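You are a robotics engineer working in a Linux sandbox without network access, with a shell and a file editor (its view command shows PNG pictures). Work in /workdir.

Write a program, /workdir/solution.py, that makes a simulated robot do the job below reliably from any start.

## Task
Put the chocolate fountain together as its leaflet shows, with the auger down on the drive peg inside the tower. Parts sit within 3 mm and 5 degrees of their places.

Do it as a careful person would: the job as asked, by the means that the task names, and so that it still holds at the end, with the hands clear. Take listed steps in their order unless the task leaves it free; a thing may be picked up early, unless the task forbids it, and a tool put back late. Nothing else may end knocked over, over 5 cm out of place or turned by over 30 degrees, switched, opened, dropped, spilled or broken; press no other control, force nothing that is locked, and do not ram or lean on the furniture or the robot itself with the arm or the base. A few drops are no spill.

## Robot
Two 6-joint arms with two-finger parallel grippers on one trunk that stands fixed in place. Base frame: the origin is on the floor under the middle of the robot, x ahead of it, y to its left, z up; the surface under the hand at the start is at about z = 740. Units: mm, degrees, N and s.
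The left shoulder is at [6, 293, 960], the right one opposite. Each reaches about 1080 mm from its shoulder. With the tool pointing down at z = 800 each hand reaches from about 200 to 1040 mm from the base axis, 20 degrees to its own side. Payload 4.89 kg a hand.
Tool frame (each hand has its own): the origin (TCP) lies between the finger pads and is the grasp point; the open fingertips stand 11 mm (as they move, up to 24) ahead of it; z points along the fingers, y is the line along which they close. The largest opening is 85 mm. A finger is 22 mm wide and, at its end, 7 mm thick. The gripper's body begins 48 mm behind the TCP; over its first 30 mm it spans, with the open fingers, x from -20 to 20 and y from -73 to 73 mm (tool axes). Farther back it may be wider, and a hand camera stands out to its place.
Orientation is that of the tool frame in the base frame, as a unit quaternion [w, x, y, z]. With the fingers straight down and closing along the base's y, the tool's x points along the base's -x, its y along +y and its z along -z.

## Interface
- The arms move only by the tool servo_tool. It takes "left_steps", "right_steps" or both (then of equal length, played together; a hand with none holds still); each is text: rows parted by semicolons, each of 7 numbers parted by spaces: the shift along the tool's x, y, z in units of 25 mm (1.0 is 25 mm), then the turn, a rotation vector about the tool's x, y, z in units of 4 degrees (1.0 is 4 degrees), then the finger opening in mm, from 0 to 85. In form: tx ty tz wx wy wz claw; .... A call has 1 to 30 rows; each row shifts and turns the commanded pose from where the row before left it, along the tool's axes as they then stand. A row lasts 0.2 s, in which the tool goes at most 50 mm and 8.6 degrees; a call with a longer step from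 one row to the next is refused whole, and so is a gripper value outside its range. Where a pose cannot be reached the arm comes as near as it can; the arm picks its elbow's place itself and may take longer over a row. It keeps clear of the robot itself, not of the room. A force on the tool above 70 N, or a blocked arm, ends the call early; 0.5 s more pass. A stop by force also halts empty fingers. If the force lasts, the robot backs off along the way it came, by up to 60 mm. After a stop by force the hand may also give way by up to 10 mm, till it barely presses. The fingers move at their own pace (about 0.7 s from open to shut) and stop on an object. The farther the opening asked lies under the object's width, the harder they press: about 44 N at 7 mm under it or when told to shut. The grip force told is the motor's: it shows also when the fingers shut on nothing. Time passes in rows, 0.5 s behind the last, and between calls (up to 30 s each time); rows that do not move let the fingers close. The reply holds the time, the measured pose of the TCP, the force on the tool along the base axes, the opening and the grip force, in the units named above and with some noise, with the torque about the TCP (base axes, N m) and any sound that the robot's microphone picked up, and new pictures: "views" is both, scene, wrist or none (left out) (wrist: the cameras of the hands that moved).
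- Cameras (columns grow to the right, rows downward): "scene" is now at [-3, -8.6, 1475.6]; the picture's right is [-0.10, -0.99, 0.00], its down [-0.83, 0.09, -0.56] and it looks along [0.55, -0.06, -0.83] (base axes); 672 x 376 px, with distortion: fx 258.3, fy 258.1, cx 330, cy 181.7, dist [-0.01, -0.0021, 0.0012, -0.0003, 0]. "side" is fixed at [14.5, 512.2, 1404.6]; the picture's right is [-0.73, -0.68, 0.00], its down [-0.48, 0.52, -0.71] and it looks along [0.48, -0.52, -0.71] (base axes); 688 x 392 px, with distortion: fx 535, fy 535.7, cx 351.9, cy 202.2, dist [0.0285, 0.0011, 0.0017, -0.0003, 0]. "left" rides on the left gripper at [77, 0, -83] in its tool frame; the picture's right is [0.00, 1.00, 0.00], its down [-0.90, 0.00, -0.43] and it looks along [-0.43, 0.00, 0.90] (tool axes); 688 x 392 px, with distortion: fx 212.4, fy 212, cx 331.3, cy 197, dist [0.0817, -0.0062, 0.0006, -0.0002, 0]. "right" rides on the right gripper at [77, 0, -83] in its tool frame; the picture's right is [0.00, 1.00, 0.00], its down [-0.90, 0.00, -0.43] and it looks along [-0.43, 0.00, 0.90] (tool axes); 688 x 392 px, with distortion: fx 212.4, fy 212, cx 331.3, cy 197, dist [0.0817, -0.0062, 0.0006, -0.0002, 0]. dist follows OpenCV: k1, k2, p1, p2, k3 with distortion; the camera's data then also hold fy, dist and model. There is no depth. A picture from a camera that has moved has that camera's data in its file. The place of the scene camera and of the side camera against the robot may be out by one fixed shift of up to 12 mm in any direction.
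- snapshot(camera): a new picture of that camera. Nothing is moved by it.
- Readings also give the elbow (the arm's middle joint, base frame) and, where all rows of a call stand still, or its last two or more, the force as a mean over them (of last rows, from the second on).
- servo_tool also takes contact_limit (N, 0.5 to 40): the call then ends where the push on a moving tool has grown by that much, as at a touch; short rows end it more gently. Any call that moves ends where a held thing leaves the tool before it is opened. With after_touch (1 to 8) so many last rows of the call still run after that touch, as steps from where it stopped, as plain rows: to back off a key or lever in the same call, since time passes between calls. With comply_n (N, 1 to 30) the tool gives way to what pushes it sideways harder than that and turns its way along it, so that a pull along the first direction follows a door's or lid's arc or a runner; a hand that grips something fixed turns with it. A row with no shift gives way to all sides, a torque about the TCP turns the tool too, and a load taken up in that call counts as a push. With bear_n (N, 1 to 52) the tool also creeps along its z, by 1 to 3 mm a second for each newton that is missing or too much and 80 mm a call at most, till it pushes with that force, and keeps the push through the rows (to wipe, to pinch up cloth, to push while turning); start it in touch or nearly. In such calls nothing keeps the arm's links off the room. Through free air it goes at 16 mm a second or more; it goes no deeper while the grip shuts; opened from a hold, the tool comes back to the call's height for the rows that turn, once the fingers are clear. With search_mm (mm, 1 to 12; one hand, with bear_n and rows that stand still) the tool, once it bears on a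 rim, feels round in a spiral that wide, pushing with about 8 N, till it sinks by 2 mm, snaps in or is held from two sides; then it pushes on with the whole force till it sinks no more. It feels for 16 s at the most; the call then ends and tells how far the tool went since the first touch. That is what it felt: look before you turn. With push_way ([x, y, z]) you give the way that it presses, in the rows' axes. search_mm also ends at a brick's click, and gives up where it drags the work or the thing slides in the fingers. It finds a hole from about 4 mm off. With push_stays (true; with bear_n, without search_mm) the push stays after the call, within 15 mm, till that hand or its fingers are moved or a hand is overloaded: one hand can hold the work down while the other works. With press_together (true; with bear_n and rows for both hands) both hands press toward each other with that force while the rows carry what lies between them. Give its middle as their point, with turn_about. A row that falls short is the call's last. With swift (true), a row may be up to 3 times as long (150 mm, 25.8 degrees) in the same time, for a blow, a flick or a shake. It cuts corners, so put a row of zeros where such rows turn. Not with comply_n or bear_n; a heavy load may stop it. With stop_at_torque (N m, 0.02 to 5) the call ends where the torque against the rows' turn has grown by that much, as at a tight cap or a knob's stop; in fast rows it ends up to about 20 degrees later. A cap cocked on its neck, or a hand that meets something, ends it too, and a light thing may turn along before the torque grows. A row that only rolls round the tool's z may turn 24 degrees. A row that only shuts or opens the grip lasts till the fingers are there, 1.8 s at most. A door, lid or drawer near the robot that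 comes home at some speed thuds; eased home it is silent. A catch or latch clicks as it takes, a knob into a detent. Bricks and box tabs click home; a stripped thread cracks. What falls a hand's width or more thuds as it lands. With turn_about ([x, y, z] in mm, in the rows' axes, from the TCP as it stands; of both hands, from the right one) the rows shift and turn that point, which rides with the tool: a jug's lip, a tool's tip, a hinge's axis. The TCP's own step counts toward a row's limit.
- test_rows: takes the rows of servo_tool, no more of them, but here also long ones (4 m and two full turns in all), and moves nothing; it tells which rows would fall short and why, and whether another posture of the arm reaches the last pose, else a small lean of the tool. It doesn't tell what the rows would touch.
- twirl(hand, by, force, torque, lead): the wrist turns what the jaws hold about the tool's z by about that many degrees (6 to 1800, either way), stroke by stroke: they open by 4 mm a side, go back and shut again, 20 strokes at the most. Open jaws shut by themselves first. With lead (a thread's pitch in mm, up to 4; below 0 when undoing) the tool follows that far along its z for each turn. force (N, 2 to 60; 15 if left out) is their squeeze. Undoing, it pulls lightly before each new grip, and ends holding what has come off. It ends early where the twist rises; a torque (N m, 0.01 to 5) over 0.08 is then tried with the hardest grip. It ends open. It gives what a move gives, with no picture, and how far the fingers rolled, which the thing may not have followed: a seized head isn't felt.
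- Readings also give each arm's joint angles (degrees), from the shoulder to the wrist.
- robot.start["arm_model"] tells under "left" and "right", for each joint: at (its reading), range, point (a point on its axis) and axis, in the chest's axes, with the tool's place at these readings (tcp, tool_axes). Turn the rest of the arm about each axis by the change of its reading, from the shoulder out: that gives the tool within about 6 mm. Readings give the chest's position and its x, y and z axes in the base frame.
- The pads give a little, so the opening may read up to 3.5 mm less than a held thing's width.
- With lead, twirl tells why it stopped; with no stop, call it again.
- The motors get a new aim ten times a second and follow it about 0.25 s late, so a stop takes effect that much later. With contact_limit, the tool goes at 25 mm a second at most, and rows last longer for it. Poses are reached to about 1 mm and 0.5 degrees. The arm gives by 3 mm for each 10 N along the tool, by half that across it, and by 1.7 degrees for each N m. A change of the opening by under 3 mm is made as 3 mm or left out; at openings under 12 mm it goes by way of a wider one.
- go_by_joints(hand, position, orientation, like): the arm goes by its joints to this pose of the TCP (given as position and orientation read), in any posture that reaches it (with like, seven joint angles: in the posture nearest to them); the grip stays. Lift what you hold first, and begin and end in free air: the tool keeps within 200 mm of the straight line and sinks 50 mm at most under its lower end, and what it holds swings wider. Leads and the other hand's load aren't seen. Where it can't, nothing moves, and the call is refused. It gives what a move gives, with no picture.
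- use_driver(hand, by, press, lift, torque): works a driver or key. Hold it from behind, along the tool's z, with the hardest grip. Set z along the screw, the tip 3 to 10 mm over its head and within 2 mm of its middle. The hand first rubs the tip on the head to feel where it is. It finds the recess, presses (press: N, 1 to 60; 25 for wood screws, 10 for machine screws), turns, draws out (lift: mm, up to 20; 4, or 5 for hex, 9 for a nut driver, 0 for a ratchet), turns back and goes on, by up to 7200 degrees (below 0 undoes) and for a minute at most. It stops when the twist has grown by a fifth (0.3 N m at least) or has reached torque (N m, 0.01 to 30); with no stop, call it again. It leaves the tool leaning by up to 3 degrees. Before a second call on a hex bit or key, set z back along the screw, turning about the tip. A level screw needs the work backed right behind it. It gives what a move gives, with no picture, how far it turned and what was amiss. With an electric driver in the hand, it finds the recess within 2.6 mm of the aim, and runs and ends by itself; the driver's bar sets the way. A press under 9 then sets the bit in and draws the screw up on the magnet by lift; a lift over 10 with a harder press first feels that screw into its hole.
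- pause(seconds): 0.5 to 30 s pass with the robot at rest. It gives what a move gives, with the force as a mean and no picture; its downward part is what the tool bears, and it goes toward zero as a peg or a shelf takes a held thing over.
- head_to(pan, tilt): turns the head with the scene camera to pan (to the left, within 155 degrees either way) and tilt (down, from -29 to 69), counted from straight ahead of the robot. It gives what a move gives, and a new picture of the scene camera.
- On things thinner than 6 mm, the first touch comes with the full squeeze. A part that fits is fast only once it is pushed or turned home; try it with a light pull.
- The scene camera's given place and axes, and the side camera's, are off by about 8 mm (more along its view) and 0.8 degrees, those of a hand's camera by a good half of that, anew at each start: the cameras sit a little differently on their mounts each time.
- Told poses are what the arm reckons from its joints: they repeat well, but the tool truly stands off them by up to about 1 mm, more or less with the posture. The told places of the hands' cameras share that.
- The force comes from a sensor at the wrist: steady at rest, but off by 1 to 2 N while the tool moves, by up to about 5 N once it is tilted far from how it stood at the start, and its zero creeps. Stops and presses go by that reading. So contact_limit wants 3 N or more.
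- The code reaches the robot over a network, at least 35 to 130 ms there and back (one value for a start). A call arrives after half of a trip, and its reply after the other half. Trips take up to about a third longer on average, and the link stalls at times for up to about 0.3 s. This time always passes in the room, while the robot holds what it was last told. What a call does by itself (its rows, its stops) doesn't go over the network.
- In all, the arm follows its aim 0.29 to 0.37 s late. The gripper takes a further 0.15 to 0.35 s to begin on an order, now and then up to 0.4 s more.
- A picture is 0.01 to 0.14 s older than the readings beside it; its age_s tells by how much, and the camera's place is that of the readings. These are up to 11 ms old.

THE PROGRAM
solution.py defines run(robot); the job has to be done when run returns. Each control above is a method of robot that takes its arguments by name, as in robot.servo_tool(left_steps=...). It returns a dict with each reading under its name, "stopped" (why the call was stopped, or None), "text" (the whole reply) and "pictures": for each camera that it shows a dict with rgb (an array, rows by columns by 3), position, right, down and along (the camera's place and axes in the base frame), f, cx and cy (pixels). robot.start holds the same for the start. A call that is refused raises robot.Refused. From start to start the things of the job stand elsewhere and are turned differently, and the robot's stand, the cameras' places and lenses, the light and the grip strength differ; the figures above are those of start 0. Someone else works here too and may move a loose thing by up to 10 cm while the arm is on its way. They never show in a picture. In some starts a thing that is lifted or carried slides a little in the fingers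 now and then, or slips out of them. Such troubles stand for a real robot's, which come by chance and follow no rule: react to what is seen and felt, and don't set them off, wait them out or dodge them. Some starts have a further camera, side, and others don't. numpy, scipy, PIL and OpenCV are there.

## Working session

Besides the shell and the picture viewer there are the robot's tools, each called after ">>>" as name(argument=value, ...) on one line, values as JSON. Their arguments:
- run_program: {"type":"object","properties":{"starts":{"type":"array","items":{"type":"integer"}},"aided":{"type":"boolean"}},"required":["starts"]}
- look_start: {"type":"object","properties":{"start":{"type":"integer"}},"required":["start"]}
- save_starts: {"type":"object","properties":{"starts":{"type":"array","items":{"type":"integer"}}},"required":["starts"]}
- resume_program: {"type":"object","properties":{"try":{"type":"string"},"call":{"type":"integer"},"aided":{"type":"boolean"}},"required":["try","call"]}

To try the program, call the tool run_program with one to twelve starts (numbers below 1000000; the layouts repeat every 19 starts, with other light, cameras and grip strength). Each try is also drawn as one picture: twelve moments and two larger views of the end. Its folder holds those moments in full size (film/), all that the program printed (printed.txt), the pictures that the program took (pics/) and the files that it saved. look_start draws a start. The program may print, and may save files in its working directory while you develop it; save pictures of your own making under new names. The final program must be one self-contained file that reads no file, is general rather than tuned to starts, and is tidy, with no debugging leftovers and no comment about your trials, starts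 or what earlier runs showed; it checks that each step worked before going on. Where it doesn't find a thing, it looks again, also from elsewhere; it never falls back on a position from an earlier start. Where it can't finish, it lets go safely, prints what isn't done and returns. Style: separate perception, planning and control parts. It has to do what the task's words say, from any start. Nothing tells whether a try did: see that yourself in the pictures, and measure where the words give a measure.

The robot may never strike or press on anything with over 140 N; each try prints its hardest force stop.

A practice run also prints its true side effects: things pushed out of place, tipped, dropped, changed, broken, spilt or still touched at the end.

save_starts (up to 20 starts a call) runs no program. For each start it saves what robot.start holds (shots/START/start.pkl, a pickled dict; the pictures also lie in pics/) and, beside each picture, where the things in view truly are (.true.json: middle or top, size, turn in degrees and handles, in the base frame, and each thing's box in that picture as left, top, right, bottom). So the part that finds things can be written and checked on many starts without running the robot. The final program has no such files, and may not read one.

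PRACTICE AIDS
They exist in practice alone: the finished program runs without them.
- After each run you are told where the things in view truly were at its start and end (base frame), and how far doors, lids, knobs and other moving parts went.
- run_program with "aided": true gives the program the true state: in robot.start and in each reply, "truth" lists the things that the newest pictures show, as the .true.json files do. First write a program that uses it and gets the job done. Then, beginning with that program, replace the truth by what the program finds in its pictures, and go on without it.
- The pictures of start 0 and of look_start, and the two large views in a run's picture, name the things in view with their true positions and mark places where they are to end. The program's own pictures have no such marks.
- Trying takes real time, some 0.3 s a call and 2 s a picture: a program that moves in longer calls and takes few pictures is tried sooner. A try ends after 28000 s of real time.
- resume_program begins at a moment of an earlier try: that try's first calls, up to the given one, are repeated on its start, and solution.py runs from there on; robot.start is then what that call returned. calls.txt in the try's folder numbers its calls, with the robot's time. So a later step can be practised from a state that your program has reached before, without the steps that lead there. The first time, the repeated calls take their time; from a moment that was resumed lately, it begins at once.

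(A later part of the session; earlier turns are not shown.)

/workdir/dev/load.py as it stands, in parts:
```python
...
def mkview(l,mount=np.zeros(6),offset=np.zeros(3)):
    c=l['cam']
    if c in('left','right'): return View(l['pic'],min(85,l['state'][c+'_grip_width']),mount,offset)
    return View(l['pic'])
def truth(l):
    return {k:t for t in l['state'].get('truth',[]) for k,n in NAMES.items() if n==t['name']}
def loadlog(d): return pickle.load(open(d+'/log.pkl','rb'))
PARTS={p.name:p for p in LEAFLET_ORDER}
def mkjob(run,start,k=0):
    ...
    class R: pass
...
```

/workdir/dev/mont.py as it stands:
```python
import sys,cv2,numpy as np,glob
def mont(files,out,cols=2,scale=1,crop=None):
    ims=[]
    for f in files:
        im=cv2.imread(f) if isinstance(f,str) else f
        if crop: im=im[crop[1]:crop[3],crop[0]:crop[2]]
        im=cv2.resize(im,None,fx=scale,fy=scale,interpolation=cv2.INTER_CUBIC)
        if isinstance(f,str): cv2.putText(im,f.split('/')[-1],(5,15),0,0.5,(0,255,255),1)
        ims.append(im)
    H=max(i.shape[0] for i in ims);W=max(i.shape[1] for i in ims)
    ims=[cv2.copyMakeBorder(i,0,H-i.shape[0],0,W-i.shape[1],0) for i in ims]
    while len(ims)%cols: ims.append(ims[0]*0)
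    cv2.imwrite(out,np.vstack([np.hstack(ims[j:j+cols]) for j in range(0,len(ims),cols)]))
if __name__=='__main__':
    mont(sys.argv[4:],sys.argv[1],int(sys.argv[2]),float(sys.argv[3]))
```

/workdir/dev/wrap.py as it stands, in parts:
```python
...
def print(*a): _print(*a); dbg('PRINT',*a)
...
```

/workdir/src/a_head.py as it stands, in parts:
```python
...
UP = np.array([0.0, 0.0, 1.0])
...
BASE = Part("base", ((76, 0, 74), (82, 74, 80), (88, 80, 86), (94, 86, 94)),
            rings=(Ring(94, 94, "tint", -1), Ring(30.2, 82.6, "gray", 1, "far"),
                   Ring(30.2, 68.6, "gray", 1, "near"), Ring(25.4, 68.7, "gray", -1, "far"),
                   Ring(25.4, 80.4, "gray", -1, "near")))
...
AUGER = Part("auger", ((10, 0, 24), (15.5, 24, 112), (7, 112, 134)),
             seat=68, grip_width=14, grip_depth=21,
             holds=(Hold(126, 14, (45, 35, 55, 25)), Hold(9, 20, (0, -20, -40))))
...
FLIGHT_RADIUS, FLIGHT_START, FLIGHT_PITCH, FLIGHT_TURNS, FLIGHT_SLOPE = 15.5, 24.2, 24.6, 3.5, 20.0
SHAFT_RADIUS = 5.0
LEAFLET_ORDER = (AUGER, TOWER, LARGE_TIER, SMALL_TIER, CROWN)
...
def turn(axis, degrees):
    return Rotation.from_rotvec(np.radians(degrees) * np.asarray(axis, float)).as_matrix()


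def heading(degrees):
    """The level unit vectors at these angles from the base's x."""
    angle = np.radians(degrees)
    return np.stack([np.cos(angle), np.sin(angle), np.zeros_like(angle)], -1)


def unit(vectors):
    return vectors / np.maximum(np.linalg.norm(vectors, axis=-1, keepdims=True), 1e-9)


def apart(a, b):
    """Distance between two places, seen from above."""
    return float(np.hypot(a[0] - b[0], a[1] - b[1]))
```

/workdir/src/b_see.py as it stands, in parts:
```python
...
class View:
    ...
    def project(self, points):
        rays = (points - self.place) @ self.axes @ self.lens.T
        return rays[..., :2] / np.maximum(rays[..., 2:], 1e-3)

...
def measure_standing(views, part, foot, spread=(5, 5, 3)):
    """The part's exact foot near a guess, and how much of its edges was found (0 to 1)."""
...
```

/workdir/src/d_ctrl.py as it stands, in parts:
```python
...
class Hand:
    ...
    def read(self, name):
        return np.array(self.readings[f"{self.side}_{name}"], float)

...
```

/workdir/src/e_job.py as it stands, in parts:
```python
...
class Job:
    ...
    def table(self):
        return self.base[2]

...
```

```bash
cd /workdir; cat > /tmp/p1.py <<'E'
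exec(open('dev/load.py').read())
# for each part, find the picture with the most level, nearest sight of it standing, and resample it on the vertical plane through its axis
best={}
for run in sorted(glob.glob('runs/014_*')):
    name=run.split('/')[1]; s=int(name.split('start')[1])
    j=mkjob(name,s,0); log=loadlog(run)
    for l in log[4:]:
        if l['cam'] not in('left','right'): continue
        h=j.hands[l['cam']=='right']; p=l['pic']; C=np.array(p['position']); al=np.array(p['along'])
        for k,t in truth(l).items():
            if t['tilt']!=0 or (t['foot_top_z'][0]>741): continue
            P=np.array(t['centre']); d=P-C; D=np.linalg.norm(d); el=np.degrees(np.arcsin(-d[2]/D))
            r=d@np.array(p['right'])/max(d@al,1); dn=d@np.array(p['down'])/max(d@al,1)
            if abs(r)<1.25 and -0.7<dn<0.25 and d@al>0: best.setdefault(k,[]).append((el+ (d@al)/8,el,l,h,P,t))
pickle.dump({k:[(x[2],x[3].mount,x[3].offset,x[4],x[5]) for x in sorted(v,key=lambda x:x[0])[:8]] for k,v in best.items()},open('/tmp/best.pkl','wb'))
for k,v in best.items(): print(k,[round(x[1]) for x in sorted(v,key=lambda x:x[0])[:8]],v[0][5]['size'])
E
python /tmp/p1.py; cat > /tmp/p2.py <<'E'
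exec(open('dev/load.py').read())
B=pickle.load(open('/tmp/best.pkl','rb'))
exec(open('/tmp/prof.py').read())
def rect(l,mount,off,P,foot,prof,half,S,draw):
    v=mkview(l,mount,off); p=l['pic']
    und=cv2.undistort(np.array(p['rgb']),v.lens,np.array(p['dist']))
    z=unit(P-v.place); x=unit(np.cross(z,UP)); y=np.cross(z,x); D=np.linalg.norm(P-v.place)
    g=(np.arange(S)-S/2)*2*half/S; pts=P+g[None,:,None]*x+g[:,None,None]*y
    px=v.project(pts).astype(np.float32); im=cv2.remap(und,px,None,cv2.INTER_CUBIC)[...,::-1].copy()
    if draw:
      for r,h in prof:
        q=foot+r*heading(np.arange(0,360,max(2,200/max(r,1))))+h*UP-v.place; u=np.stack([q@x,q@y],1)/(q@z)[:,None]*D*S/2/half+S/2
        for a in u.astype(int): cv2.circle(im,tuple(map(int,a)),0,(0,0,255),-1)
    return im
ims=[]
for k in sys.argv[1].split(','):
    for i in map(int,sys.argv[2].split(',')):
        l,m,o,P,t=B[k][i]; foot=np.array([*P[:2],740.]); part=BASE if k=='base' else PARTS[k]
        f,sh=measure_standing([mkview(l,m,o)],part,foot,(3,3,0.5))
        if apart(f,foot)<2.5: foot=f
        for draw in (0,1): ims.append(rect(l,m,o,P,foot,PROF[k],max(t['size'])*0.62,320,draw))
mont(ims,'/tmp/v.png',4)
E
cat > /tmp/prof.py <<'E'
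def dome(r0,r1,h): return [(r1+(r0-r1)*np.cos(a),h*np.sin(a)) for a in np.radians([0,20,40,60,90])]
PROF={'base':[(76,0),(76,66),(94,90),(94,94),(88,94),(62,68),(30.2,68),(30.2,81.5),(25.4,81.5)],
'tower':[(25,0),(25,60),(22,62),(22,98),(18.5,100),(18.5,136),(16.3,136)],
'large tier':dome(66,26.5,29)+[(26.5,42),(22.2,42)],'small tier':dome(50,23.2,22)+[(23.2,36),(19,36)],
'crown':[(22,0),(22,15),(28,28),(26,28)],'auger':[(10,0),(10,24),(7,112),(7,134)]}
E
python /tmp/p2.py 'tower,large tier,small tier,crown,base,auger' 0
```

```text
base [42, 44, 40, 41, 41, 48, 51, 41] [188.0, 188.0, 94.0]
auger [27, 27, 32, 44, 44, 44, 44, 38] [31.0, 31.0, 134.0]
large tier [36, 36, 37, 38, 43, 41, 42, 43] [132.0, 132.0, 42.0]
small tier [34, 41, 34, 42, 32, 32, 38, 43] [100.0, 100.0, 36.0]
crown [38, 32, 32, 44, 36, 44, 43, 29] [56.0, 56.0, 28.0]
tower [27, 23, 24, 27, 32, 32, 29, 42] [50.0, 50.0, 136.0]
```

View /tmp/v.png

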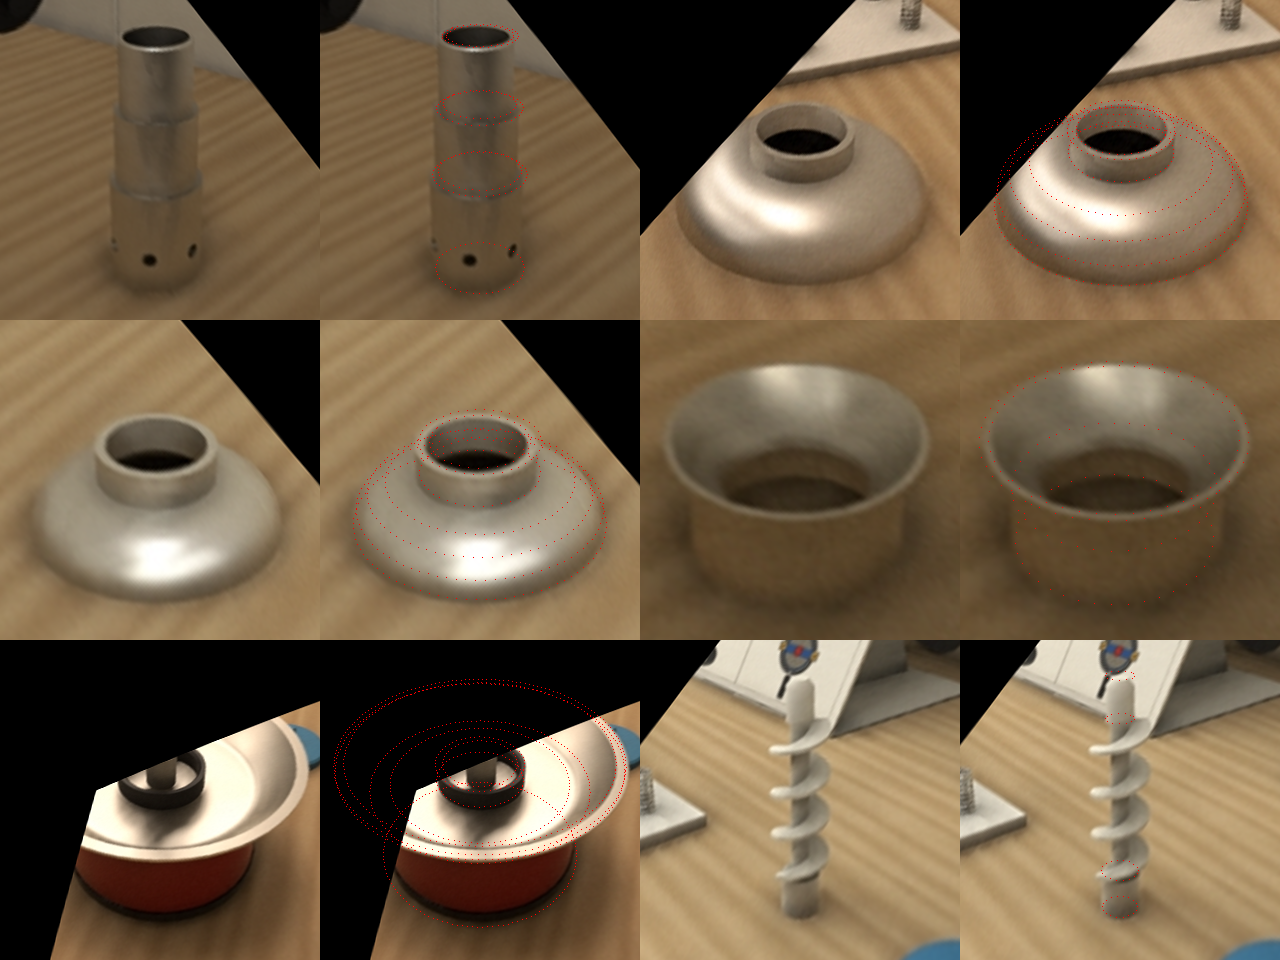

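```bash
mkdir -p /workdir/proto; cd /workdir; cat > proto/f.py <<'E'
from functools import lru_cache
from itertools import pairwise
def dome(rim, neck, height, start=25):
    a=np.radians(np.linspace(start,85,9))
    r=(np.cos(a)-np.cos(a[-1]))/(np.cos(a[0])-np.cos(a[-1])); h=(np.sin(a)-np.sin(a[0]))/(np.sin(a[-1])-np.sin(a[0]))
    return tuple(zip(neck+(rim-neck)*r,height*h))
PROF={'base':((74,0),(74,68),(94,94),(88,94),(65,68),(30.2,68),(30.2,81.5),(25.4,81.5),(25.4,68),(0,68)),
'tower':((22.5,20),(22.5,0),(25,0),(25,60),(22,60),(22,98),(18.5,98),(18.5,136),(16.3,136),(16.3,110)),
'large tier':dome(66,26.5,29)+((26.5,42),(22.2,42),(22.2,27)),'small tier':dome(50,23.2,22)+((23.2,36),(19,36),(19,21)),
'crown':((28,28),(22,15),(22,0),(19,0),(19,12),(16,12),(16,15),(26.5,28)),'auger':((0,0),(10,0),(10,24),(5,24),(5,112),(7,112),(7,134),(0,134))}
STEP=0.7
@lru_cache
def skin(part):
    """points, normals; crease points, tangents"""
    prof=np.array(PROF[part.name],float); P=[];N=[];C=[];T=[]
    dirs=unit(np.diff(prof,axis=0))
    def circle(r): return heading(np.arange(0,360,57.3*STEP/max(r,1)))
    for a,b,(dr,dh) in zip(prof,prof[1:],dirs):
        for r,h in np.linspace(a,b,int(np.linalg.norm(b-a)/STEP)+2):
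            out=circle(r); P.append(r*out+h*UP); N.append(dh*out-dr*UP)
    bends=np.concatenate([[1],1-(dirs[1:]*dirs[:-1]).sum(1),[1]])
    for (r,h) in prof[(bends>0.2)&(prof[:,0]>0)]:
        out=circle(r); C.append(r*out+h*UP); T.append(np.cross(UP,out))
    if part is AUGER:
        t=np.arange(0,FLIGHT_TURNS,STEP/97); out=heading(360*t); h=(FLIGHT_START+FLIGHT_PITCH*t)[:,None]*UP
        for r in np.arange(FLIGHT_RADIUS,SHAFT_RADIUS,-STEP): P.append(r*out+h); N.append(0*out+[0,0,9])
        C.append(FLIGHT_RADIUS*out+h); T.append(unit(np.cross(UP,out)*97+FLIGHT_PITCH*UP))
    mid=part.height/2*UP
    return np.float32(np.vstack(P)-mid),np.float32(np.vstack(N)),np.float32(np.vstack(C)-mid),np.float32(np.vstack(T))
def depth_map(pixels,depths,shape):
    d=np.full(shape,9999,np.float32); u,v=np.round(pixels).astype(int).T
    ok=(u>=0)&(u<shape[1])&(v>=0)&(v<shape[0])&(depths>20)
    np.minimum.at(d,(v[ok],u[ok]),depths[ok]); return cv2.dilate(d,np.ones((3,3)))
def edges_from(part,camera,cell):
    P,N,C,T=skin(part)
    rays=P-np.float32(camera); dist=np.sqrt((rays*rays).sum(1)); graze=np.abs((rays*N).sum(1))<0.07*dist
    pts=np.vstack([P[graze],C]); tan=np.vstack([unit(np.cross(N[graze],rays[graze])),T])
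    z=-unit(camera); x=unit(np.cross(z,[0.3,0.1,1.0])); ax=np.float32(np.column_stack([x,np.cross(z,x),z]))
    def shoot(r): q=r@ax; return q[:,:2]/q[:,2:]*np.linalg.norm(camera)*0.9+150,q[:,2]
    dm=depth_map(*shoot(rays),(300,300)); px,d=shoot(pts-camera); u,v=np.round(px).astype(int).T
    keep=np.flatnonzero(d<dm[v,u]+1.5)
    _,first=np.unique(np.round(px[keep]/cell)@[1,1000],return_index=True)
    return pts[keep[first]],tan[keep[first]]
K=64
@lru_cache
def outlines(part):
    rng=np.random.default_rng(0); table=np.zeros((18,36,K,2,3),np.float32)
    for i in range(18):
        for j in range(36):
            th,ph=10*i+5,10*j+5
            if part is AUGER or j==0:
                p,t=edges_from(part,280*(np.sin(np.radians(th))*heading(float(ph))+np.cos(np.radians(th))*UP),2.0)
                pick=rng.permutation(np.resize(rng.permutation(len(p)),K)); table[i,j,:,0]=p[pick]; table[i,j,:,1]=p[pick]+t[pick]
            else: table[i,j]=table[i,0]@turn(UP,10*j).T
    return table
@lru_cache
def gap_table(part):
    prof=np.array(PROF[part.name],float)
    if part is AUGER: prof=np.array([(0,0),(10,0),(15.5,24),(15.5,112),(7,112),(7,134),(0,134)],float)
    im=np.ones((500,400),np.uint8); cv2.polylines(im,[np.round(prof+[0,200]).astype(np.int32)],False,0)
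    return cv2.distanceTransform(im,cv2.DIST_L2,5)
def gaps_to(part,pl,points):
    rel=points-np.float32(pl.foot); h=rel@np.float32(pl.axis); r=np.sqrt(np.maximum((rel*rel).sum(-1)-h*h,0))
    return gap_table(part)[np.clip(h+200.5,0,499).astype(int),np.minimum(r+0.5,399).astype(int)]
def spread_dirs(n):
    k=np.arange(n)+0.5; z=1-2*k/n; return np.vstack([UP,-UP,np.sqrt(1-z*z)[:,None]*heading(137.508*k)+z[:,None]*UP])
def frames(axes):
    x=unit(np.cross(axes,[0.31,0.95,0.02])); return np.stack([x,np.cross(axes,x),axes],-1)
def hull_points(part,step=9):
    P=skin(part)[0]; _,i=np.unique(np.round(P/step)@[1,100,10000],return_index=True); 
    C=skin(part)[2]; _,k=np.unique(np.round(C/step)@[1,100,10000],return_index=True)
    return np.vstack([P[i],C[k]])
def fountain_field(stack):
    """signed distance over (height, radius) from the table and the fountain"""
    im=np.zeros((400,300),np.uint8); im[:101]=1
    for part in stack:
        prof=np.array(PROF[part.name],float)
        if part is AUGER: prof=np.array([(10,0),(15.5,24),(15.5,112),(7,112),(7,134)],float)
        poly=np.vstack([[0,prof[0,1]],prof,[0,prof[-1,1]]])
        cv2.fillPoly(im,[np.round(poly+[0,100+part.seat]).astype(np.int32)],1)
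    return cv2.distanceTransform(1-im,cv2.DIST_L2,5)-cv2.distanceTransform(im,cv2.DIST_L2,5)
def rests(part,stack,cell=6):
    """(radius, height, axes) in which the part is borne"""
    field=fountain_field(stack); R=np.float32(frames(spread_dirs(300))); pts=hull_points(part,12 if part.radius>30 else 9)@R.transpose(0,2,1)
    ways=np.float32(heading(np.arange(0,360,45.0))); lead=pts@ways.T
    out=[]
    radii=np.arange(0,100+np.hypot(part.radius,part.height/2)+cell,cell)
    for r in radii:
        col=np.hypot(pts[...,0]+r,pts[...,1]).astype(int)
        for z in np.arange(12,stack[-1].seat+stack[-1].height+part.height,4):
            g=field[np.clip(pts[...,2]+z+100.5,0,399).astype(int),col]
            ok=np.flatnonzero(np.abs(g.min(1)+0.5)<3)
            if len(ok):
                reach=np.where((g[ok]<6.5)[...,None],lead[ok],-99).max(1).min(1)
                out+=[(r,z,k) for k in ok[reach>-3]]
    return np.array(out),R,radii[-1]
E
cat > /tmp/f1.py <<'E'
exec(open('dev/load.py').read()); exec(open('proto/f.py').read())
for n,part in enumerate(LEAFLET_ORDER):
    t=time.time(); o=outlines(part); t1=time.time(); r,R,far=rests(part,[BASE,*LEAFLET_ORDER[:n]])
    print(part.name,len(skin(part)[0]),len(hull_points(part,12 if part.radius>30 else 9)),'%.1f %.1f s'%(t1-t,time.time()-t1),len(r),'free',(r[:,0]==far).sum(),'total',int((np.maximum(r[:,0]*2*np.pi/6,1)).sum()))
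E
python /tmp/f1.py
```

```text
auger 20762 264 1.4 1.1 s 12397 free 77 total 1033042
tower 56205 484 0.1 2.5 s 10791 free 74 total 858921
large tier 49600 338 0.1 1.6 s 11183 free 114 total 726987
small tier 31863 214 0.1 0.6 s 5435 free 137 total 520637
crown 20448 183 0.0 0.6 s 10170 free 355 total 883553
```

```bash
cd /workdir; ls; wc -l src/*.py proto/*.py dev/*; cat dev/build.sh; ls runs | tail -30
```

```text
__pycache__
dev
pics
proto
runs
shots
solution.py
src
src_v1
start0
   120 src/a_head.py
   398 src/b_see.py
   299 src/c_plan.py
   121 src/d_ctrl.py
   465 src/e_job.py
    96 proto/f.py
     4 dev/build.sh
     2 dev/d.sh
    45 dev/drop.py
    26 dev/e1.py
    19 dev/e2.py
    35 dev/e3.py
    94 dev/e4.py
    17 dev/e5.py
    13 dev/ed.py
    17 dev/ends.py
     3 dev/ev.sh
    44 dev/lib0.py
    76 dev/lib1.py
    22 dev/load.py
    15 dev/mont.py
    12 dev/seat.py
    10 dev/showlog.py
    13 dev/v1.py
    49 dev/v2.py
    15 dev/v3.py
    12 dev/v4.py
    15 dev/v5.py
    41 dev/vis0.py
    57 dev/wrap.py
  2155 total
#!/bin/sh
cd /workdir; cat src/[a-y]_*.py > solution.py
[ "$1" = final ] || cat $2 dev/wrap.py >> solution.py
python -m py_compile solution.py
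011_start5
012_start15
012_start5
013_start100
013_start101
013_start102
013_start103
013_start104
013_start105
013_start106
013_start107
013_start108
013_start109
013_start110
013_start111
014_start0
014_start1
014_start11
014_start12
014_start14
014_start16
014_start17
014_start2
014_start3
014_start4
014_start7
014_start8
015_start105
015_start108
015_start110
```

```bash
cd /workdir; cat src/a_head.py src/b_see.py
```

```text
"""Put the chocolate fountain together: auger, tower, large tier, small tier, crown.

Lengths are in mm, angles in degrees and places in the robot's base frame.
The file has five parts: shapes, perception, planning, control and the job itself.
"""
from collections import Counter, namedtuple
from contextlib import suppress
from dataclasses import dataclass
from itertools import product

import cv2
import numpy as np
from scipy import ndimage
from scipy.optimize import least_squares
from scipy.spatial.transform import Rotation

# ======================================================================================
# Shapes
# ======================================================================================

NOMINAL_TABLE = 740.0
TALLEST = 280  # the leaflets are the tallest things on the table
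UP = np.array([0.0, 0.0, 1.0])
FINGERS_DOWN = np.diag([-1.0, 1.0, -1.0])
CAMERA_PLACE = np.array([77.0, 0.0, -83.0])
CAMERA_AXES = np.array([[0.0, -0.902, -0.432], [1.0, 0.0, 0.0], [0.0, -0.432, 0.902]])
CAMERA_PITCH = 25.6
WIDEST = 85.0

# A round edge of a part. `layer` names the picture layer that shows it, and `rise` is +1 if that
# layer grows outward across the edge, -1 if it falls. `side` keeps only the arc whose outer wall
# faces the camera ("near") or only the rest ("far").
Ring = namedtuple("Ring", "radius height layer rise side", defaults=[None])

# A place along a lying part where the fingers can take it, and by how many degrees the hand may
# lean toward the part's top there.
Hold = namedtuple("Hold", "height width tilts")


@dataclass(frozen=True)
class Part:
    """A part of the fountain. Heights count from its own foot."""
    name: str
    solids: tuple             # cylinders that enclose it: (radius, bottom, top)
    rings: tuple = ()         # sharp edges, to measure its place by
    outline: tuple = ()       # rough edges that help to tell it from other things
    seat: float = 0.0         # its foot over the table once it is in place
    grip_width: float = 0.0
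    grip_depth: float = 0.0   # how far the fingertips go down past its top to take it
    top_opening: float = 0.0  # the opening at which the fingertips can rest on its top
    holds: tuple = ()         # where it can be taken when it lies; the first serves to tip it up

    @property
    def height(self):
        return max(top for _, _, top in self.solids)

    @property
    def radius(self):
        return max(radius for radius, _, _ in self.solids)

    @property
    def grip_height(self):
        """The height of the TCP that takes it from above."""
        return self.height - self.grip_depth + finger_reach(self.grip_width)


BASE = Part("base", ((76, 0, 74), (82, 74, 80), (88, 80, 86), (94, 86, 94)),
            rings=(Ring(94, 94, "tint", -1), Ring(30.2, 82.6, "gray", 1, "far"),
                   Ring(30.2, 68.6, "gray", 1, "near"), Ring(25.4, 68.7, "gray", -1, "far"),
                   Ring(25.4, 80.4, "gray", -1, "near")))
BOWL = Part("bowl", BASE.solids, rings=BASE.rings[:1])  # what stays in sight of the base
AUGER = Part("auger", ((10, 0, 24), (15.5, 24, 112), (7, 112, 134)),
             seat=68, grip_width=14, grip_depth=21,
             holds=(Hold(126, 14, (45, 35, 55, 25)), Hold(9, 20, (0, -20, -40))))
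TOWER = Part("tower", ((25, 0, 55), (22, 55, 98), (18.5, 98, 136)),
             rings=(Ring(16.3, 136, "gray", 1),), outline=(Ring(18.5, 136, "tint", -1, "far"),),
             seat=68, grip_width=37.5, grip_depth=34, top_opening=24,
             holds=(Hold(120, 37.5, (45, 35, 55, 25)), Hold(76, 44, (0, 15, 30)),
                    Hold(30, 50, (0, -20, 20, -40))))
LARGE_TIER = Part("large tier", ((66, 0, 18), (50, 18, 30), (26.5, 30, 42)),
                  rings=(Ring(22.2, 42, "gray", 1),), outline=(Ring(60, 10, "tint", -1),),
                  seat=100, grip_width=52.5, grip_depth=13, top_opening=49.5)
SMALL_TIER = Part("small tier", ((50, 0, 14), (40, 14, 22), (23.2, 22, 36)),
                  rings=(Ring(19, 36, "gray", 1),), outline=(Ring(45, 8, "tint", -1),),
                  seat=146, grip_width=46, grip_depth=14, top_opening=43.5)
CROWN = Part("crown", ((22, 0, 15), (28, 15, 28)),
             rings=(Ring(28, 28, "tint", -1),), outline=(Ring(16, 15, "gray", 1),),
             seat=192, grip_width=54.5, grip_depth=22, top_opening=44)
FLIGHT_RADIUS, FLIGHT_START, FLIGHT_PITCH, FLIGHT_TURNS, FLIGHT_SLOPE = 15.5, 24.2, 24.6, 3.5, 20.0
SHAFT_RADIUS = 5.0
LEAFLET_ORDER = (AUGER, TOWER, LARGE_TIER, SMALL_TIER, CROWN)


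# Where a part is: the middle of its foot and the unit vector from its foot toward its top.
Placement = namedtuple("Placement", "foot axis", defaults=[UP])


def finger_reach(opening):
    """How far the fingertips stand ahead of the TCP: they swing forward as they shut."""
    return 11 + 0.93 * (np.sqrt(57.15 ** 2 - (opening / 2 - 4.93) ** 2) - 43.05)


def turn(axis, degrees):
    return Rotation.from_rotvec(np.radians(degrees) * np.asarray(axis, float)).as_matrix()


def heading(degrees):
    """The level unit vectors at these angles from the base's x."""
    angle = np.radians(degrees)
    return np.stack([np.cos(angle), np.sin(angle), np.zeros_like(angle)], -1)


def unit(vectors):
    return vectors / np.maximum(np.linalg.norm(vectors, axis=-1, keepdims=True), 1e-9)


def apart(a, b):
    """Distance between two places, seen from above."""
    return float(np.hypot(a[0] - b[0], a[1] - b[1]))


# ======================================================================================
# Perception
# ======================================================================================


class Grid:
    """A square of level cells; arrays over it are indexed [y, x]."""

    def __init__(self, middle, reach, cell):
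        self.cell = cell
        self.size = 2 * int(reach / cell) + 1
        self.corner = np.asarray(middle[:2], float) - cell * (self.size // 2)
        steps = cell * np.arange(self.size)
        self.x, self.y = np.float32(np.meshgrid(self.corner[0] + steps, self.corner[1] + steps))

    def distance(self, place):
        return np.hypot(self.x - place[0], self.y - place[1])

    def peaks(self, scores, count, spacing=30):
        """The highest scores that lie apart, each with its place."""
        scores, found = scores.copy(), []
        for _ in range(count):
            at = np.unravel_index(scores.argmax(), scores.shape)
            place = np.array([self.x[at], self.y[at]], float)
            found.append((float(scores[at]), place))
            scores[self.distance(place) < spacing] = -1
        return found


class View:
    """A picture freed of distortion, with its camera's pose and the layers that show things.

    "gray" is the brightness and "pale" the weakest colour. "tint" is zero on the wooden table, lit
    or shaded, and positive on white and grey things. "thing" runs from 0 on wood to 1 on whatever
    has another colour. "wood" marks what is surely bare table, "seen" what is to be used at all.
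    """

    def __init__(self, picture, opening=None, mount=np.zeros(6), offset=np.zeros(3)):
        left, _, right = np.linalg.svd(np.column_stack(
            [picture["right"], picture["down"], picture["along"]]))
        self.told_axes, self.told_place = left @ right, np.array(picture["position"]) - offset
        self.set_mount(mount)
        self.lens = np.array([[picture["f"], 0, picture["cx"]],
                              [0, picture.get("fy", picture["f"]), picture["cy"]], [0, 0, 1.0]])
        rgb = np.asarray(picture["rgb"], np.float32)
        maps = cv2.initUndistortRectifyMap(self.lens, np.array(picture.get("dist", [0.0] * 5)),
                                           None, self.lens, rgb.shape[1::-1], cv2.CV_32FC1)
        seen = np.zeros(rgb.shape[:2], np.float32)
        seen[3:-3, 3:-3] = 1
        seen = cv2.remap(seen, *maps, cv2.INTER_NEAREST)
        if opening is not None:  # a hand's camera: leave out the fingers
            tip = CAMERA_AXES.T @ ([11, 0, finger_reach(opening)] - CAMERA_PLACE)
            seen[int(self.lens[1, 2] + self.lens[1, 1] * tip[1] / tip[2]) - 10:] = 0
        rgb = cv2.remap(rgb, *maps, cv2.INTER_CUBIC, borderMode=cv2.BORDER_REPLICATE)
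        self.layers = self._split(np.maximum(rgb, 0), seen)

    @staticmethod
    def _split(rgb, seen):
        soft = cv2.GaussianBlur(rgb, (0, 0), 0.8) + 2
        warmth = np.log(soft[..., 0] / soft[..., 2])
        lit = (seen > 0) & (soft[..., 0] > 35)
        counts, bounds = np.histogram(warmth[lit], 100, (0.1, 1.1))
        counts = ndimage.gaussian_filter1d(counts.astype(float), 3)
        modes = (counts == ndimage.maximum_filter1d(counts, 9)) & (counts >= 0.15 * counts.max())
        wood = float(bounds[np.flatnonzero(modes)[-1]])
        on_wood = lit & (np.abs(warmth - wood) < 0.06)
        level = float(np.median(soft[..., 1][on_wood])) if on_wood.any() else 128.0
        thing = np.clip(np.maximum(wood - warmth - 0.06, warmth - wood - 0.2) / 0.16, 0, 1)
        return {"seen": seen, "gray": rgb.mean(2) / level, "pale": rgb.min(2) / level,
                "tint": (rgb[..., 2] - rgb[..., 0] * float(np.exp(-wood))) * 2 / level,
                "thing": thing,
                "wood": seen * (cv2.dilate(thing, np.ones((5, 5))) < 0.5)}

    def set_mount(self, mount):
        """Correct how a hand camera sits on its hand: a shift and a turn along its own axes."""
        self.axes = self.told_axes @ Rotation.from_rotvec(np.radians(mount[3:])).as_matrix()
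        self.place = self.told_place + self.told_axes @ mount[:3]

    def hide(self, part, foot):
        """Leave out of account what this part covers in the picture."""
        rim = heading(np.arange(0, 360, 10.0))
        points = np.concatenate([foot + (radius + 3) * rim + z * UP
                                 for radius, *ends in part.solids for z in ends])
        points = points[(points - self.place) @ self.axes[:, 2] > 20]
        if len(points) > 2:
            hull = cv2.convexHull(np.clip(self.project(points), -9999, 9999).astype(np.int32))
            cv2.fillConvexPoly(self.layers["seen"], hull, 0)

    def project(self, points):
        rays = (points - self.place) @ self.axes @ self.lens.T
        return rays[..., :2] / np.maximum(rays[..., 2:], 1e-3)

    def sample(self, layer, pixels):
        flat = np.clip(pixels.reshape(-1, pixels.shape[-2], 2), -9, 9999).astype(np.float32)
        values = cv2.remap(self.layers[layer], flat, None, cv2.INTER_LINEAR)
        return values.reshape(pixels.shape[:-1])

    def plan(self, layer, grid, z):
        """A layer as it falls on the level plane at height z."""
        to_picture = self.lens @ self.axes.T
        u, v, depth = (np.float32(row[0]) * grid.x + np.float32(row[1]) * grid.y + np.float32(rest)
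                       for row, rest in zip(to_picture, to_picture @ (z * UP - self.place)))
        ahead = depth > 30
        depth = np.maximum(depth, 30)
        return cv2.remap(self.layers[layer], u / depth, v / depth, cv2.INTER_LINEAR) * ahead

    def worth(self, grid, z):
        """How much this view has to say about each cell: near and steep sight counts most."""
        drop = max(self.place[2] - z, 1.0)
        reach = np.hypot(grid.distance(self.place), drop)
        return np.minimum(1.6 * self.lens[0, 0] / reach, 1) ** 2 * (drop / reach) ** 2


def ring_kernels(radius):
    """Correlation kernels for the x and y gradients along a circle (radius in cells)."""
    steps = np.arange(-int(radius) - 2, int(radius) + 3)
    x, y = np.meshgrid(steps, steps)
    reach = np.maximum(np.hypot(x, y), 1e-6)
    line = np.maximum(1 - np.abs(reach - radius), 0)
    line /= line.sum()
    return line, line * x / reach, line * y / reach


def ring_scores(view, part, grid, foot):
    """For each cell: how well the part's rings show if it stands there, and how much is in view."""
    total = shown = full = 0
    for ring in part.rings + part.outline:
        z = foot + ring.height
        seen = cv2.erode((view.plan("seen", grid, z) > 0.99).astype(np.float32), np.ones((5, 5)))
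        image = cv2.GaussianBlur(view.plan(ring.layer, grid, z), (0, 0), 1.0)
        gx, gy = cv2.Sobel(image, -1, 1, 0) / 8, cv2.Sobel(image, -1, 0, 1) / 8
        scale = seen / np.sqrt(gx * gx + gy * gy + 0.02 ** 2)
        line, kx, ky = ring_kernels(ring.radius / grid.cell)
        weight = 0.5 if ring.side else 1.0
        total = total + weight * ring.rise * (cv2.filter2D(gx * scale, -1, kx)
                                              + cv2.filter2D(gy * scale, -1, ky))
        shown = shown + weight * cv2.filter2D(seen, -1, line)
        full += weight
    return total / full, shown / full


def standing_auger_scores(view, grid, foot):
    """For each cell: how well a white column that stands there shows against its flanks."""
    away = unit(np.stack([grid.x - view.place[0], grid.y - view.place[1]], -1))
    rows, columns = np.indices(grid.x.shape, np.float32)
    across_x, across_y = (-away[..., 1] / grid.cell), (away[..., 0] / grid.cell)
    total, shown, cores = 0, 0, []
    heights = np.arange(12, 125, 16)
    for height in heights:
        image = view.plan("thing", grid, foot + height)
        seen = view.plan("seen", grid, foot + height)
        flanks = [cv2.remap(image, (columns + side * across_x).astype(np.float32),
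                            (rows + side * across_y).astype(np.float32), cv2.INTER_LINEAR)
                  for side in (-25, 25)]
        core = cv2.GaussianBlur(image, (0, 0), 4 / grid.cell)
        total = total + seen * (core - 0.35 * (flanks[0] + flanks[1]) - 0.3 * np.maximum(*flanks))
        shown = shown + seen
        cores.append(np.where(seen > 0.99, image, 1))
    gaps = 1 - np.mean(cores, 0)
    return total / len(heights) - gaps, shown / len(heights)


def standing_scores(views, part, grid, foot, slack=0.0):
    """The views' joint score for the part standing in each cell; slack allows for camera error."""
    total = weight = 0
    for view in views:
        if part is AUGER:
            scores, shown = standing_auger_scores(view, grid, foot)
        else:
            scores, shown = ring_scores(view, part, grid, foot)
        if slack:
            scores = ndimage.maximum_filter(scores, 2 * int(slack / grid.cell) + 1)
        worth = view.worth(grid, foot + part.height / 2)
        total, weight = total + worth * scores, weight + worth * shown
    return total / (weight + 0.15)


def find_standing(views, part, grid, z, slack=0.0, allowed=True):
    """The best match for the part standing with its foot at height z: its score and its foot."""
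    score, place = grid.peaks(standing_scores(views, part, grid, z, slack) * allowed, 1)[0]
    return score, np.append(place, z)


# A curve that may show as an edge: its points, with the direction along it and outward from it.
Curve = namedtuple("Curve", "points along outward layer rise")


def ring_curves(part, foot, camera):
    """The arcs of the part's rings, counted from its foot, that show from this camera place."""
    outward = heading(np.arange(0, 360, 5.0))
    curves = []
    for ring in part.rings:
        facing = outward @ (camera - foot) - ring.radius
        keep = {None: facing < np.inf, "near": facing > 3, "far": facing < 0}[ring.side]
        out = outward[keep]
        curves.append(Curve(ring.radius * out + ring.height * UP, np.cross(UP, out), out,
                            ring.layer, ring.rise))
    return curves


def flight_curve(phase, foot, camera):
    """What shows of the rim of a standing auger's flight, which begins at the angle `phase`."""
    turns = np.arange(0.01, FLIGHT_TURNS, 1 / 60)
    outward = heading(phase + 360 * turns)
    keep = (outward @ (camera - foot) > FLIGHT_RADIUS + 5) | (turns > FLIGHT_TURNS - 1)
    out, heights = outward[keep], FLIGHT_START + FLIGHT_PITCH * turns[keep]
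    along = unit(np.cross(UP, out) * 2 * np.pi * FLIGHT_RADIUS + FLIGHT_PITCH * UP)
    return Curve(FLIGHT_RADIUS * out + heights[:, None] * UP, along, out, "pale", -1)


def find_edges(view, curve, foot, span):
    """Look across the curve, `span` pixels either way, for its edge in the picture.

    Returns the curve's points that found one, those edges' pixels, the directions across them
    and how many points were in view.
    """
    pixels = view.project(foot + curve.points)
    inside = view.sample("seen", pixels[None])[0] > 0.99 if len(pixels) else np.zeros(0, bool)
    points, pixels = curve.points[inside], pixels[inside]
    if not len(points):
        return points, pixels, pixels, 0
    along = unit(view.project(foot + points + curve.along[inside]) - pixels)
    across = along[:, ::-1] * [1, -1]
    outward = view.project(foot + points + curve.outward[inside]) - pixels
    across *= np.sign((across * outward).sum(1))[:, None]
    steps = np.arange(-span - 0.75, span + 0.76, 0.25)
    lines = pixels[:, None] + across[:, None] * steps[:, None]
    profile = np.mean([view.sample(curve.layer, lines + k * along[:, None])
                       for k in (-1.5, -0.5, 0.5, 1.5)], 0)
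    slope = curve.rise * ndimage.gaussian_filter1d(profile, 2.5, 1, order=1, mode="nearest") * 4
    best = slope[:, 1:-1].argmax(1) + 1
    before, peak, after = (slope[np.arange(len(best)), best + k] for k in (-1, 0, 1))
    offset = steps[best] + 0.125 * (before - after) / np.minimum(before - 2 * peak + after, -1e-9)
    good = (peak > 0.02) & (peak >= before) & (peak >= after)
    return points[good], (pixels + across * offset[:, None])[good], across[good], len(points)


def fit_curves(views, curves_for, foot, spread, spans=(5, 3, 2), mount=None):
    """Shift a part (and, if one is given, the camera mount) till its curves lie on their edges.

    `spread` is how far the foot may be expected to be off along x, y and z. Returns the foot, the
    share of the points in view that lie on an edge, and the mount.
    """
    first = np.concatenate([foot, [] if mount is None else mount])
    spread = np.concatenate([spread, [] if mount is None else [5, 5, 5, 0.7, 0.7, 0.7]])
    guess, share = first, 0.0
    for span in spans:
        found = [(view, *find_edges(view, curve, guess[:3], span))
                 for view in views for curve in curves_for(guess[:3], view.place)]

        def misses(values):
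            if mount is not None:
                for view in views:
                    view.set_mount(values[3:])
            gaps = [((view.project(values[:3] + points) - pixels) * across).sum(1)
                    for view, points, pixels, across, _ in found]
            return np.concatenate(gaps + [0.5 * (values - first) / spread])

        guess = least_squares(misses, guess, loss="cauchy", f_scale=0.2 * span).x
        hits = (np.abs(misses(guess)[:-len(guess)]) < 1.0).sum()
        share = hits / max(sum(item[-1] for item in found), 40)
    return guess[:3], share, guess[3:]


def measure_standing(views, part, foot, spread=(5, 5, 3)):
    """The part's exact foot near a guess, and how much of its edges was found (0 to 1)."""
    if part is not AUGER:
        return fit_curves(views, lambda at, camera: ring_curves(part, at, camera), foot, spread)[:2]
    fits = [fit_curves(views, lambda at, camera: [flight_curve(phase, at, camera)], foot,
                       (5, 5, 8), spans=(8, 4, 2))[:2] for phase in range(0, 360, 15)]
    return max(fits, key=lambda fit: fit[1])


def calibrate_mount(views, foot):
    """Fit a hand camera's mount and the base's foot together, from several views of the base."""
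    return fit_curves(views, lambda at, camera: ring_curves(BASE, at, camera), foot, (10, 10, 3),
                      spans=(10, 6, 4, 3, 2), mount=np.zeros(6))


def side_kernels(part, bearing, cell):
    """Where a lying part surely covers the table, and a band around it that it leaves bare."""
    steps = cell * np.arange(-int(88 / cell), int(88 / cell) + 1)
    x, y = np.meshgrid(steps, steps)
    ahead = heading(bearing)
    along, across = x * ahead[0] + y * ahead[1] + part.height / 2, y * ahead[0] - x * ahead[1]

    def outside(solids):
        return np.min([np.maximum(np.abs(across) - radius, np.maximum(low - along, along - high))
                       for radius, low, high in solids], 0)

    core = [(SHAFT_RADIUS if radius == FLIGHT_RADIUS else radius, low, high)
            for radius, low, high in part.solids]
    gap = outside(part.solids)
    body = np.clip(0.5 - outside(core) / cell, 0, 1)
    band = np.clip(0.5 + gap / cell, 0, 1) * np.clip(0.5 + (7 - gap) / cell, 0, 1)
    return body / body.sum(), band / band.sum()


def overlay(views, grid, z):
    """The views' mean "thing" layer on the plane at height z, and where any of them shows it."""
    weights = [view.plan("seen", grid, z) * view.worth(grid, z) for view in views]
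    image = sum(w * view.plan("thing", grid, z) for w, view in zip(weights, views))
    known = sum(weights) > 0.02
    return np.float32(known * image / np.maximum(sum(weights), 1e-3)), np.float32(known)


def find_lying(views, part, grid, table, bearings, allowed=True):
    """The best matches for the part lying on its side, as (score, placement), best first."""
    z = table + part.radius - 1
    image, known = overlay(views, grid, z)
    maps = []
    for bearing in bearings:
        body, band = side_kernels(part, bearing, grid.cell)
        bare = cv2.filter2D(known - image, -1, band) / (cv2.filter2D(known, -1, band) + 0.1)
        maps.append(cv2.filter2D(image, -1, body) + 1.1 * bare - 1)
    found = []
    for score, middle in grid.peaks(np.max(maps, 0) * allowed, 3, spacing=60):
        column, row = np.round((middle - grid.corner) / grid.cell).astype(int)
        axis = heading(float(bearings[np.argmax([scores[row, column] for scores in maps])]))
        found.append((score, Placement(np.append(middle, z) - axis * part.height / 2, axis)))
    return found


def flight_crest(view, placement):
    """The least height along a lying auger at which a turn of its flight would point straight up."""
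    heights = np.arange(FLIGHT_START + 4, FLIGHT_START + 4 + 3 * FLIGHT_PITCH, 0.5)
    wave = 0
    for side in (1, -1):
        flank = placement.foot + side * 11 * np.cross(placement.axis, UP)
        pixels = view.project(flank + heights[:, None] * placement.axis)[None]
        teeth = view.sample("thing", pixels)[0]
        wave += side * np.sum(view.sample("seen", pixels)[0] * (teeth - teeth.mean())
                              * np.exp(2j * np.pi * heights / FLIGHT_PITCH))
    return (np.angle(wave) / (2 * np.pi) - 0.25) % 1 * FLIGHT_PITCH


def table_edges(views, around, table):
    """The x of the table's front edge, and the y of its right end, where the wall stands."""
    grid = Grid(around, 900, 5)
    image, known = overlay(views, grid, table)
    pieces, _ = ndimage.label(ndimage.binary_opening((known > 0) & (image < 0.4), np.ones((5, 5))))
    top = pieces == np.bincount(pieces[grid.distance(around) < 300], minlength=2)[1:].argmax() + 1
    fronts = np.where(top, grid.x, np.inf).min(1)[np.abs(grid.y[:, 0] - around[1]) < 400]
    front = float(np.median(fronts))
    ends = np.where(top, grid.y, around[1]).min(0)[np.abs(grid.x[0] - front - 200) < 150]
    return front, float(np.median(ends)) if len(ends) else around[1]


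def map_clutter(views, around, table, front, wall):
    """Columns (x, y, top) that enclose whatever stands on the table.

    A point is free where some view sees bare wood behind it.
    """
    grid = Grid(around, 640, 10)
    taken = (grid.x > front + 25) & (grid.y > wall + 25)
    heights = np.zeros(taken.shape)
    for height in range(0, TALLEST, 20):
        for view in views:
            taken &= view.plan("wood", grid, table + height) < 0.99
        heights[taken] = height + 20
    at = heights > 0
    return np.column_stack([grid.x[at], grid.y[at], table + heights[at]])


def off_axis(points, part, placement):
    """How far points lie from a part's axis, seen from above."""
    reach = points[..., :2] - placement.foot[:2]
    along = np.clip(reach @ placement.axis[:2], 0, part.height)
    return np.linalg.norm(reach - along[..., None] * placement.axis[:2], axis=-1)


def find_parts(views, parts, base, front, wall, mistakes):
    """The placements of those parts that show on the table, the plainest first."""
    grid = Grid(base, 520, 2)
    cells = np.stack([grid.x, grid.y], -1)
    found = {BASE: Placement(base)}
    for part in sorted(parts, key=lambda part: (part is AUGER, part is CROWN, -part.radius)):
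        allowed = (grid.x > front) & (grid.y > wall + 10)
        for other, placement in found.items():
            allowed &= off_axis(cells, other, placement) > other.solids[0][0] + part.radius / 2
        for other, place in mistakes:
            allowed &= (grid.distance(place) > 15) | (other is not part)
        score, foot = find_standing(views, part, grid, base[2], allowed=allowed)
        if score > 0.52:
            found[part] = Placement(foot)
        elif part in (AUGER, TOWER):
            for view in views:
                for other, placement in found.items():
                    if placement.axis[2] > 0.9:
                        view.hide(other, placement.foot)
            score, placement = find_lying(views, part, grid, base[2], np.arange(0, 360, 7.5),
                                          allowed & (grid.x > front + 15))[0]
            if score > 0.6:
                found[part] = placement
    del found[BASE]
    return found
```

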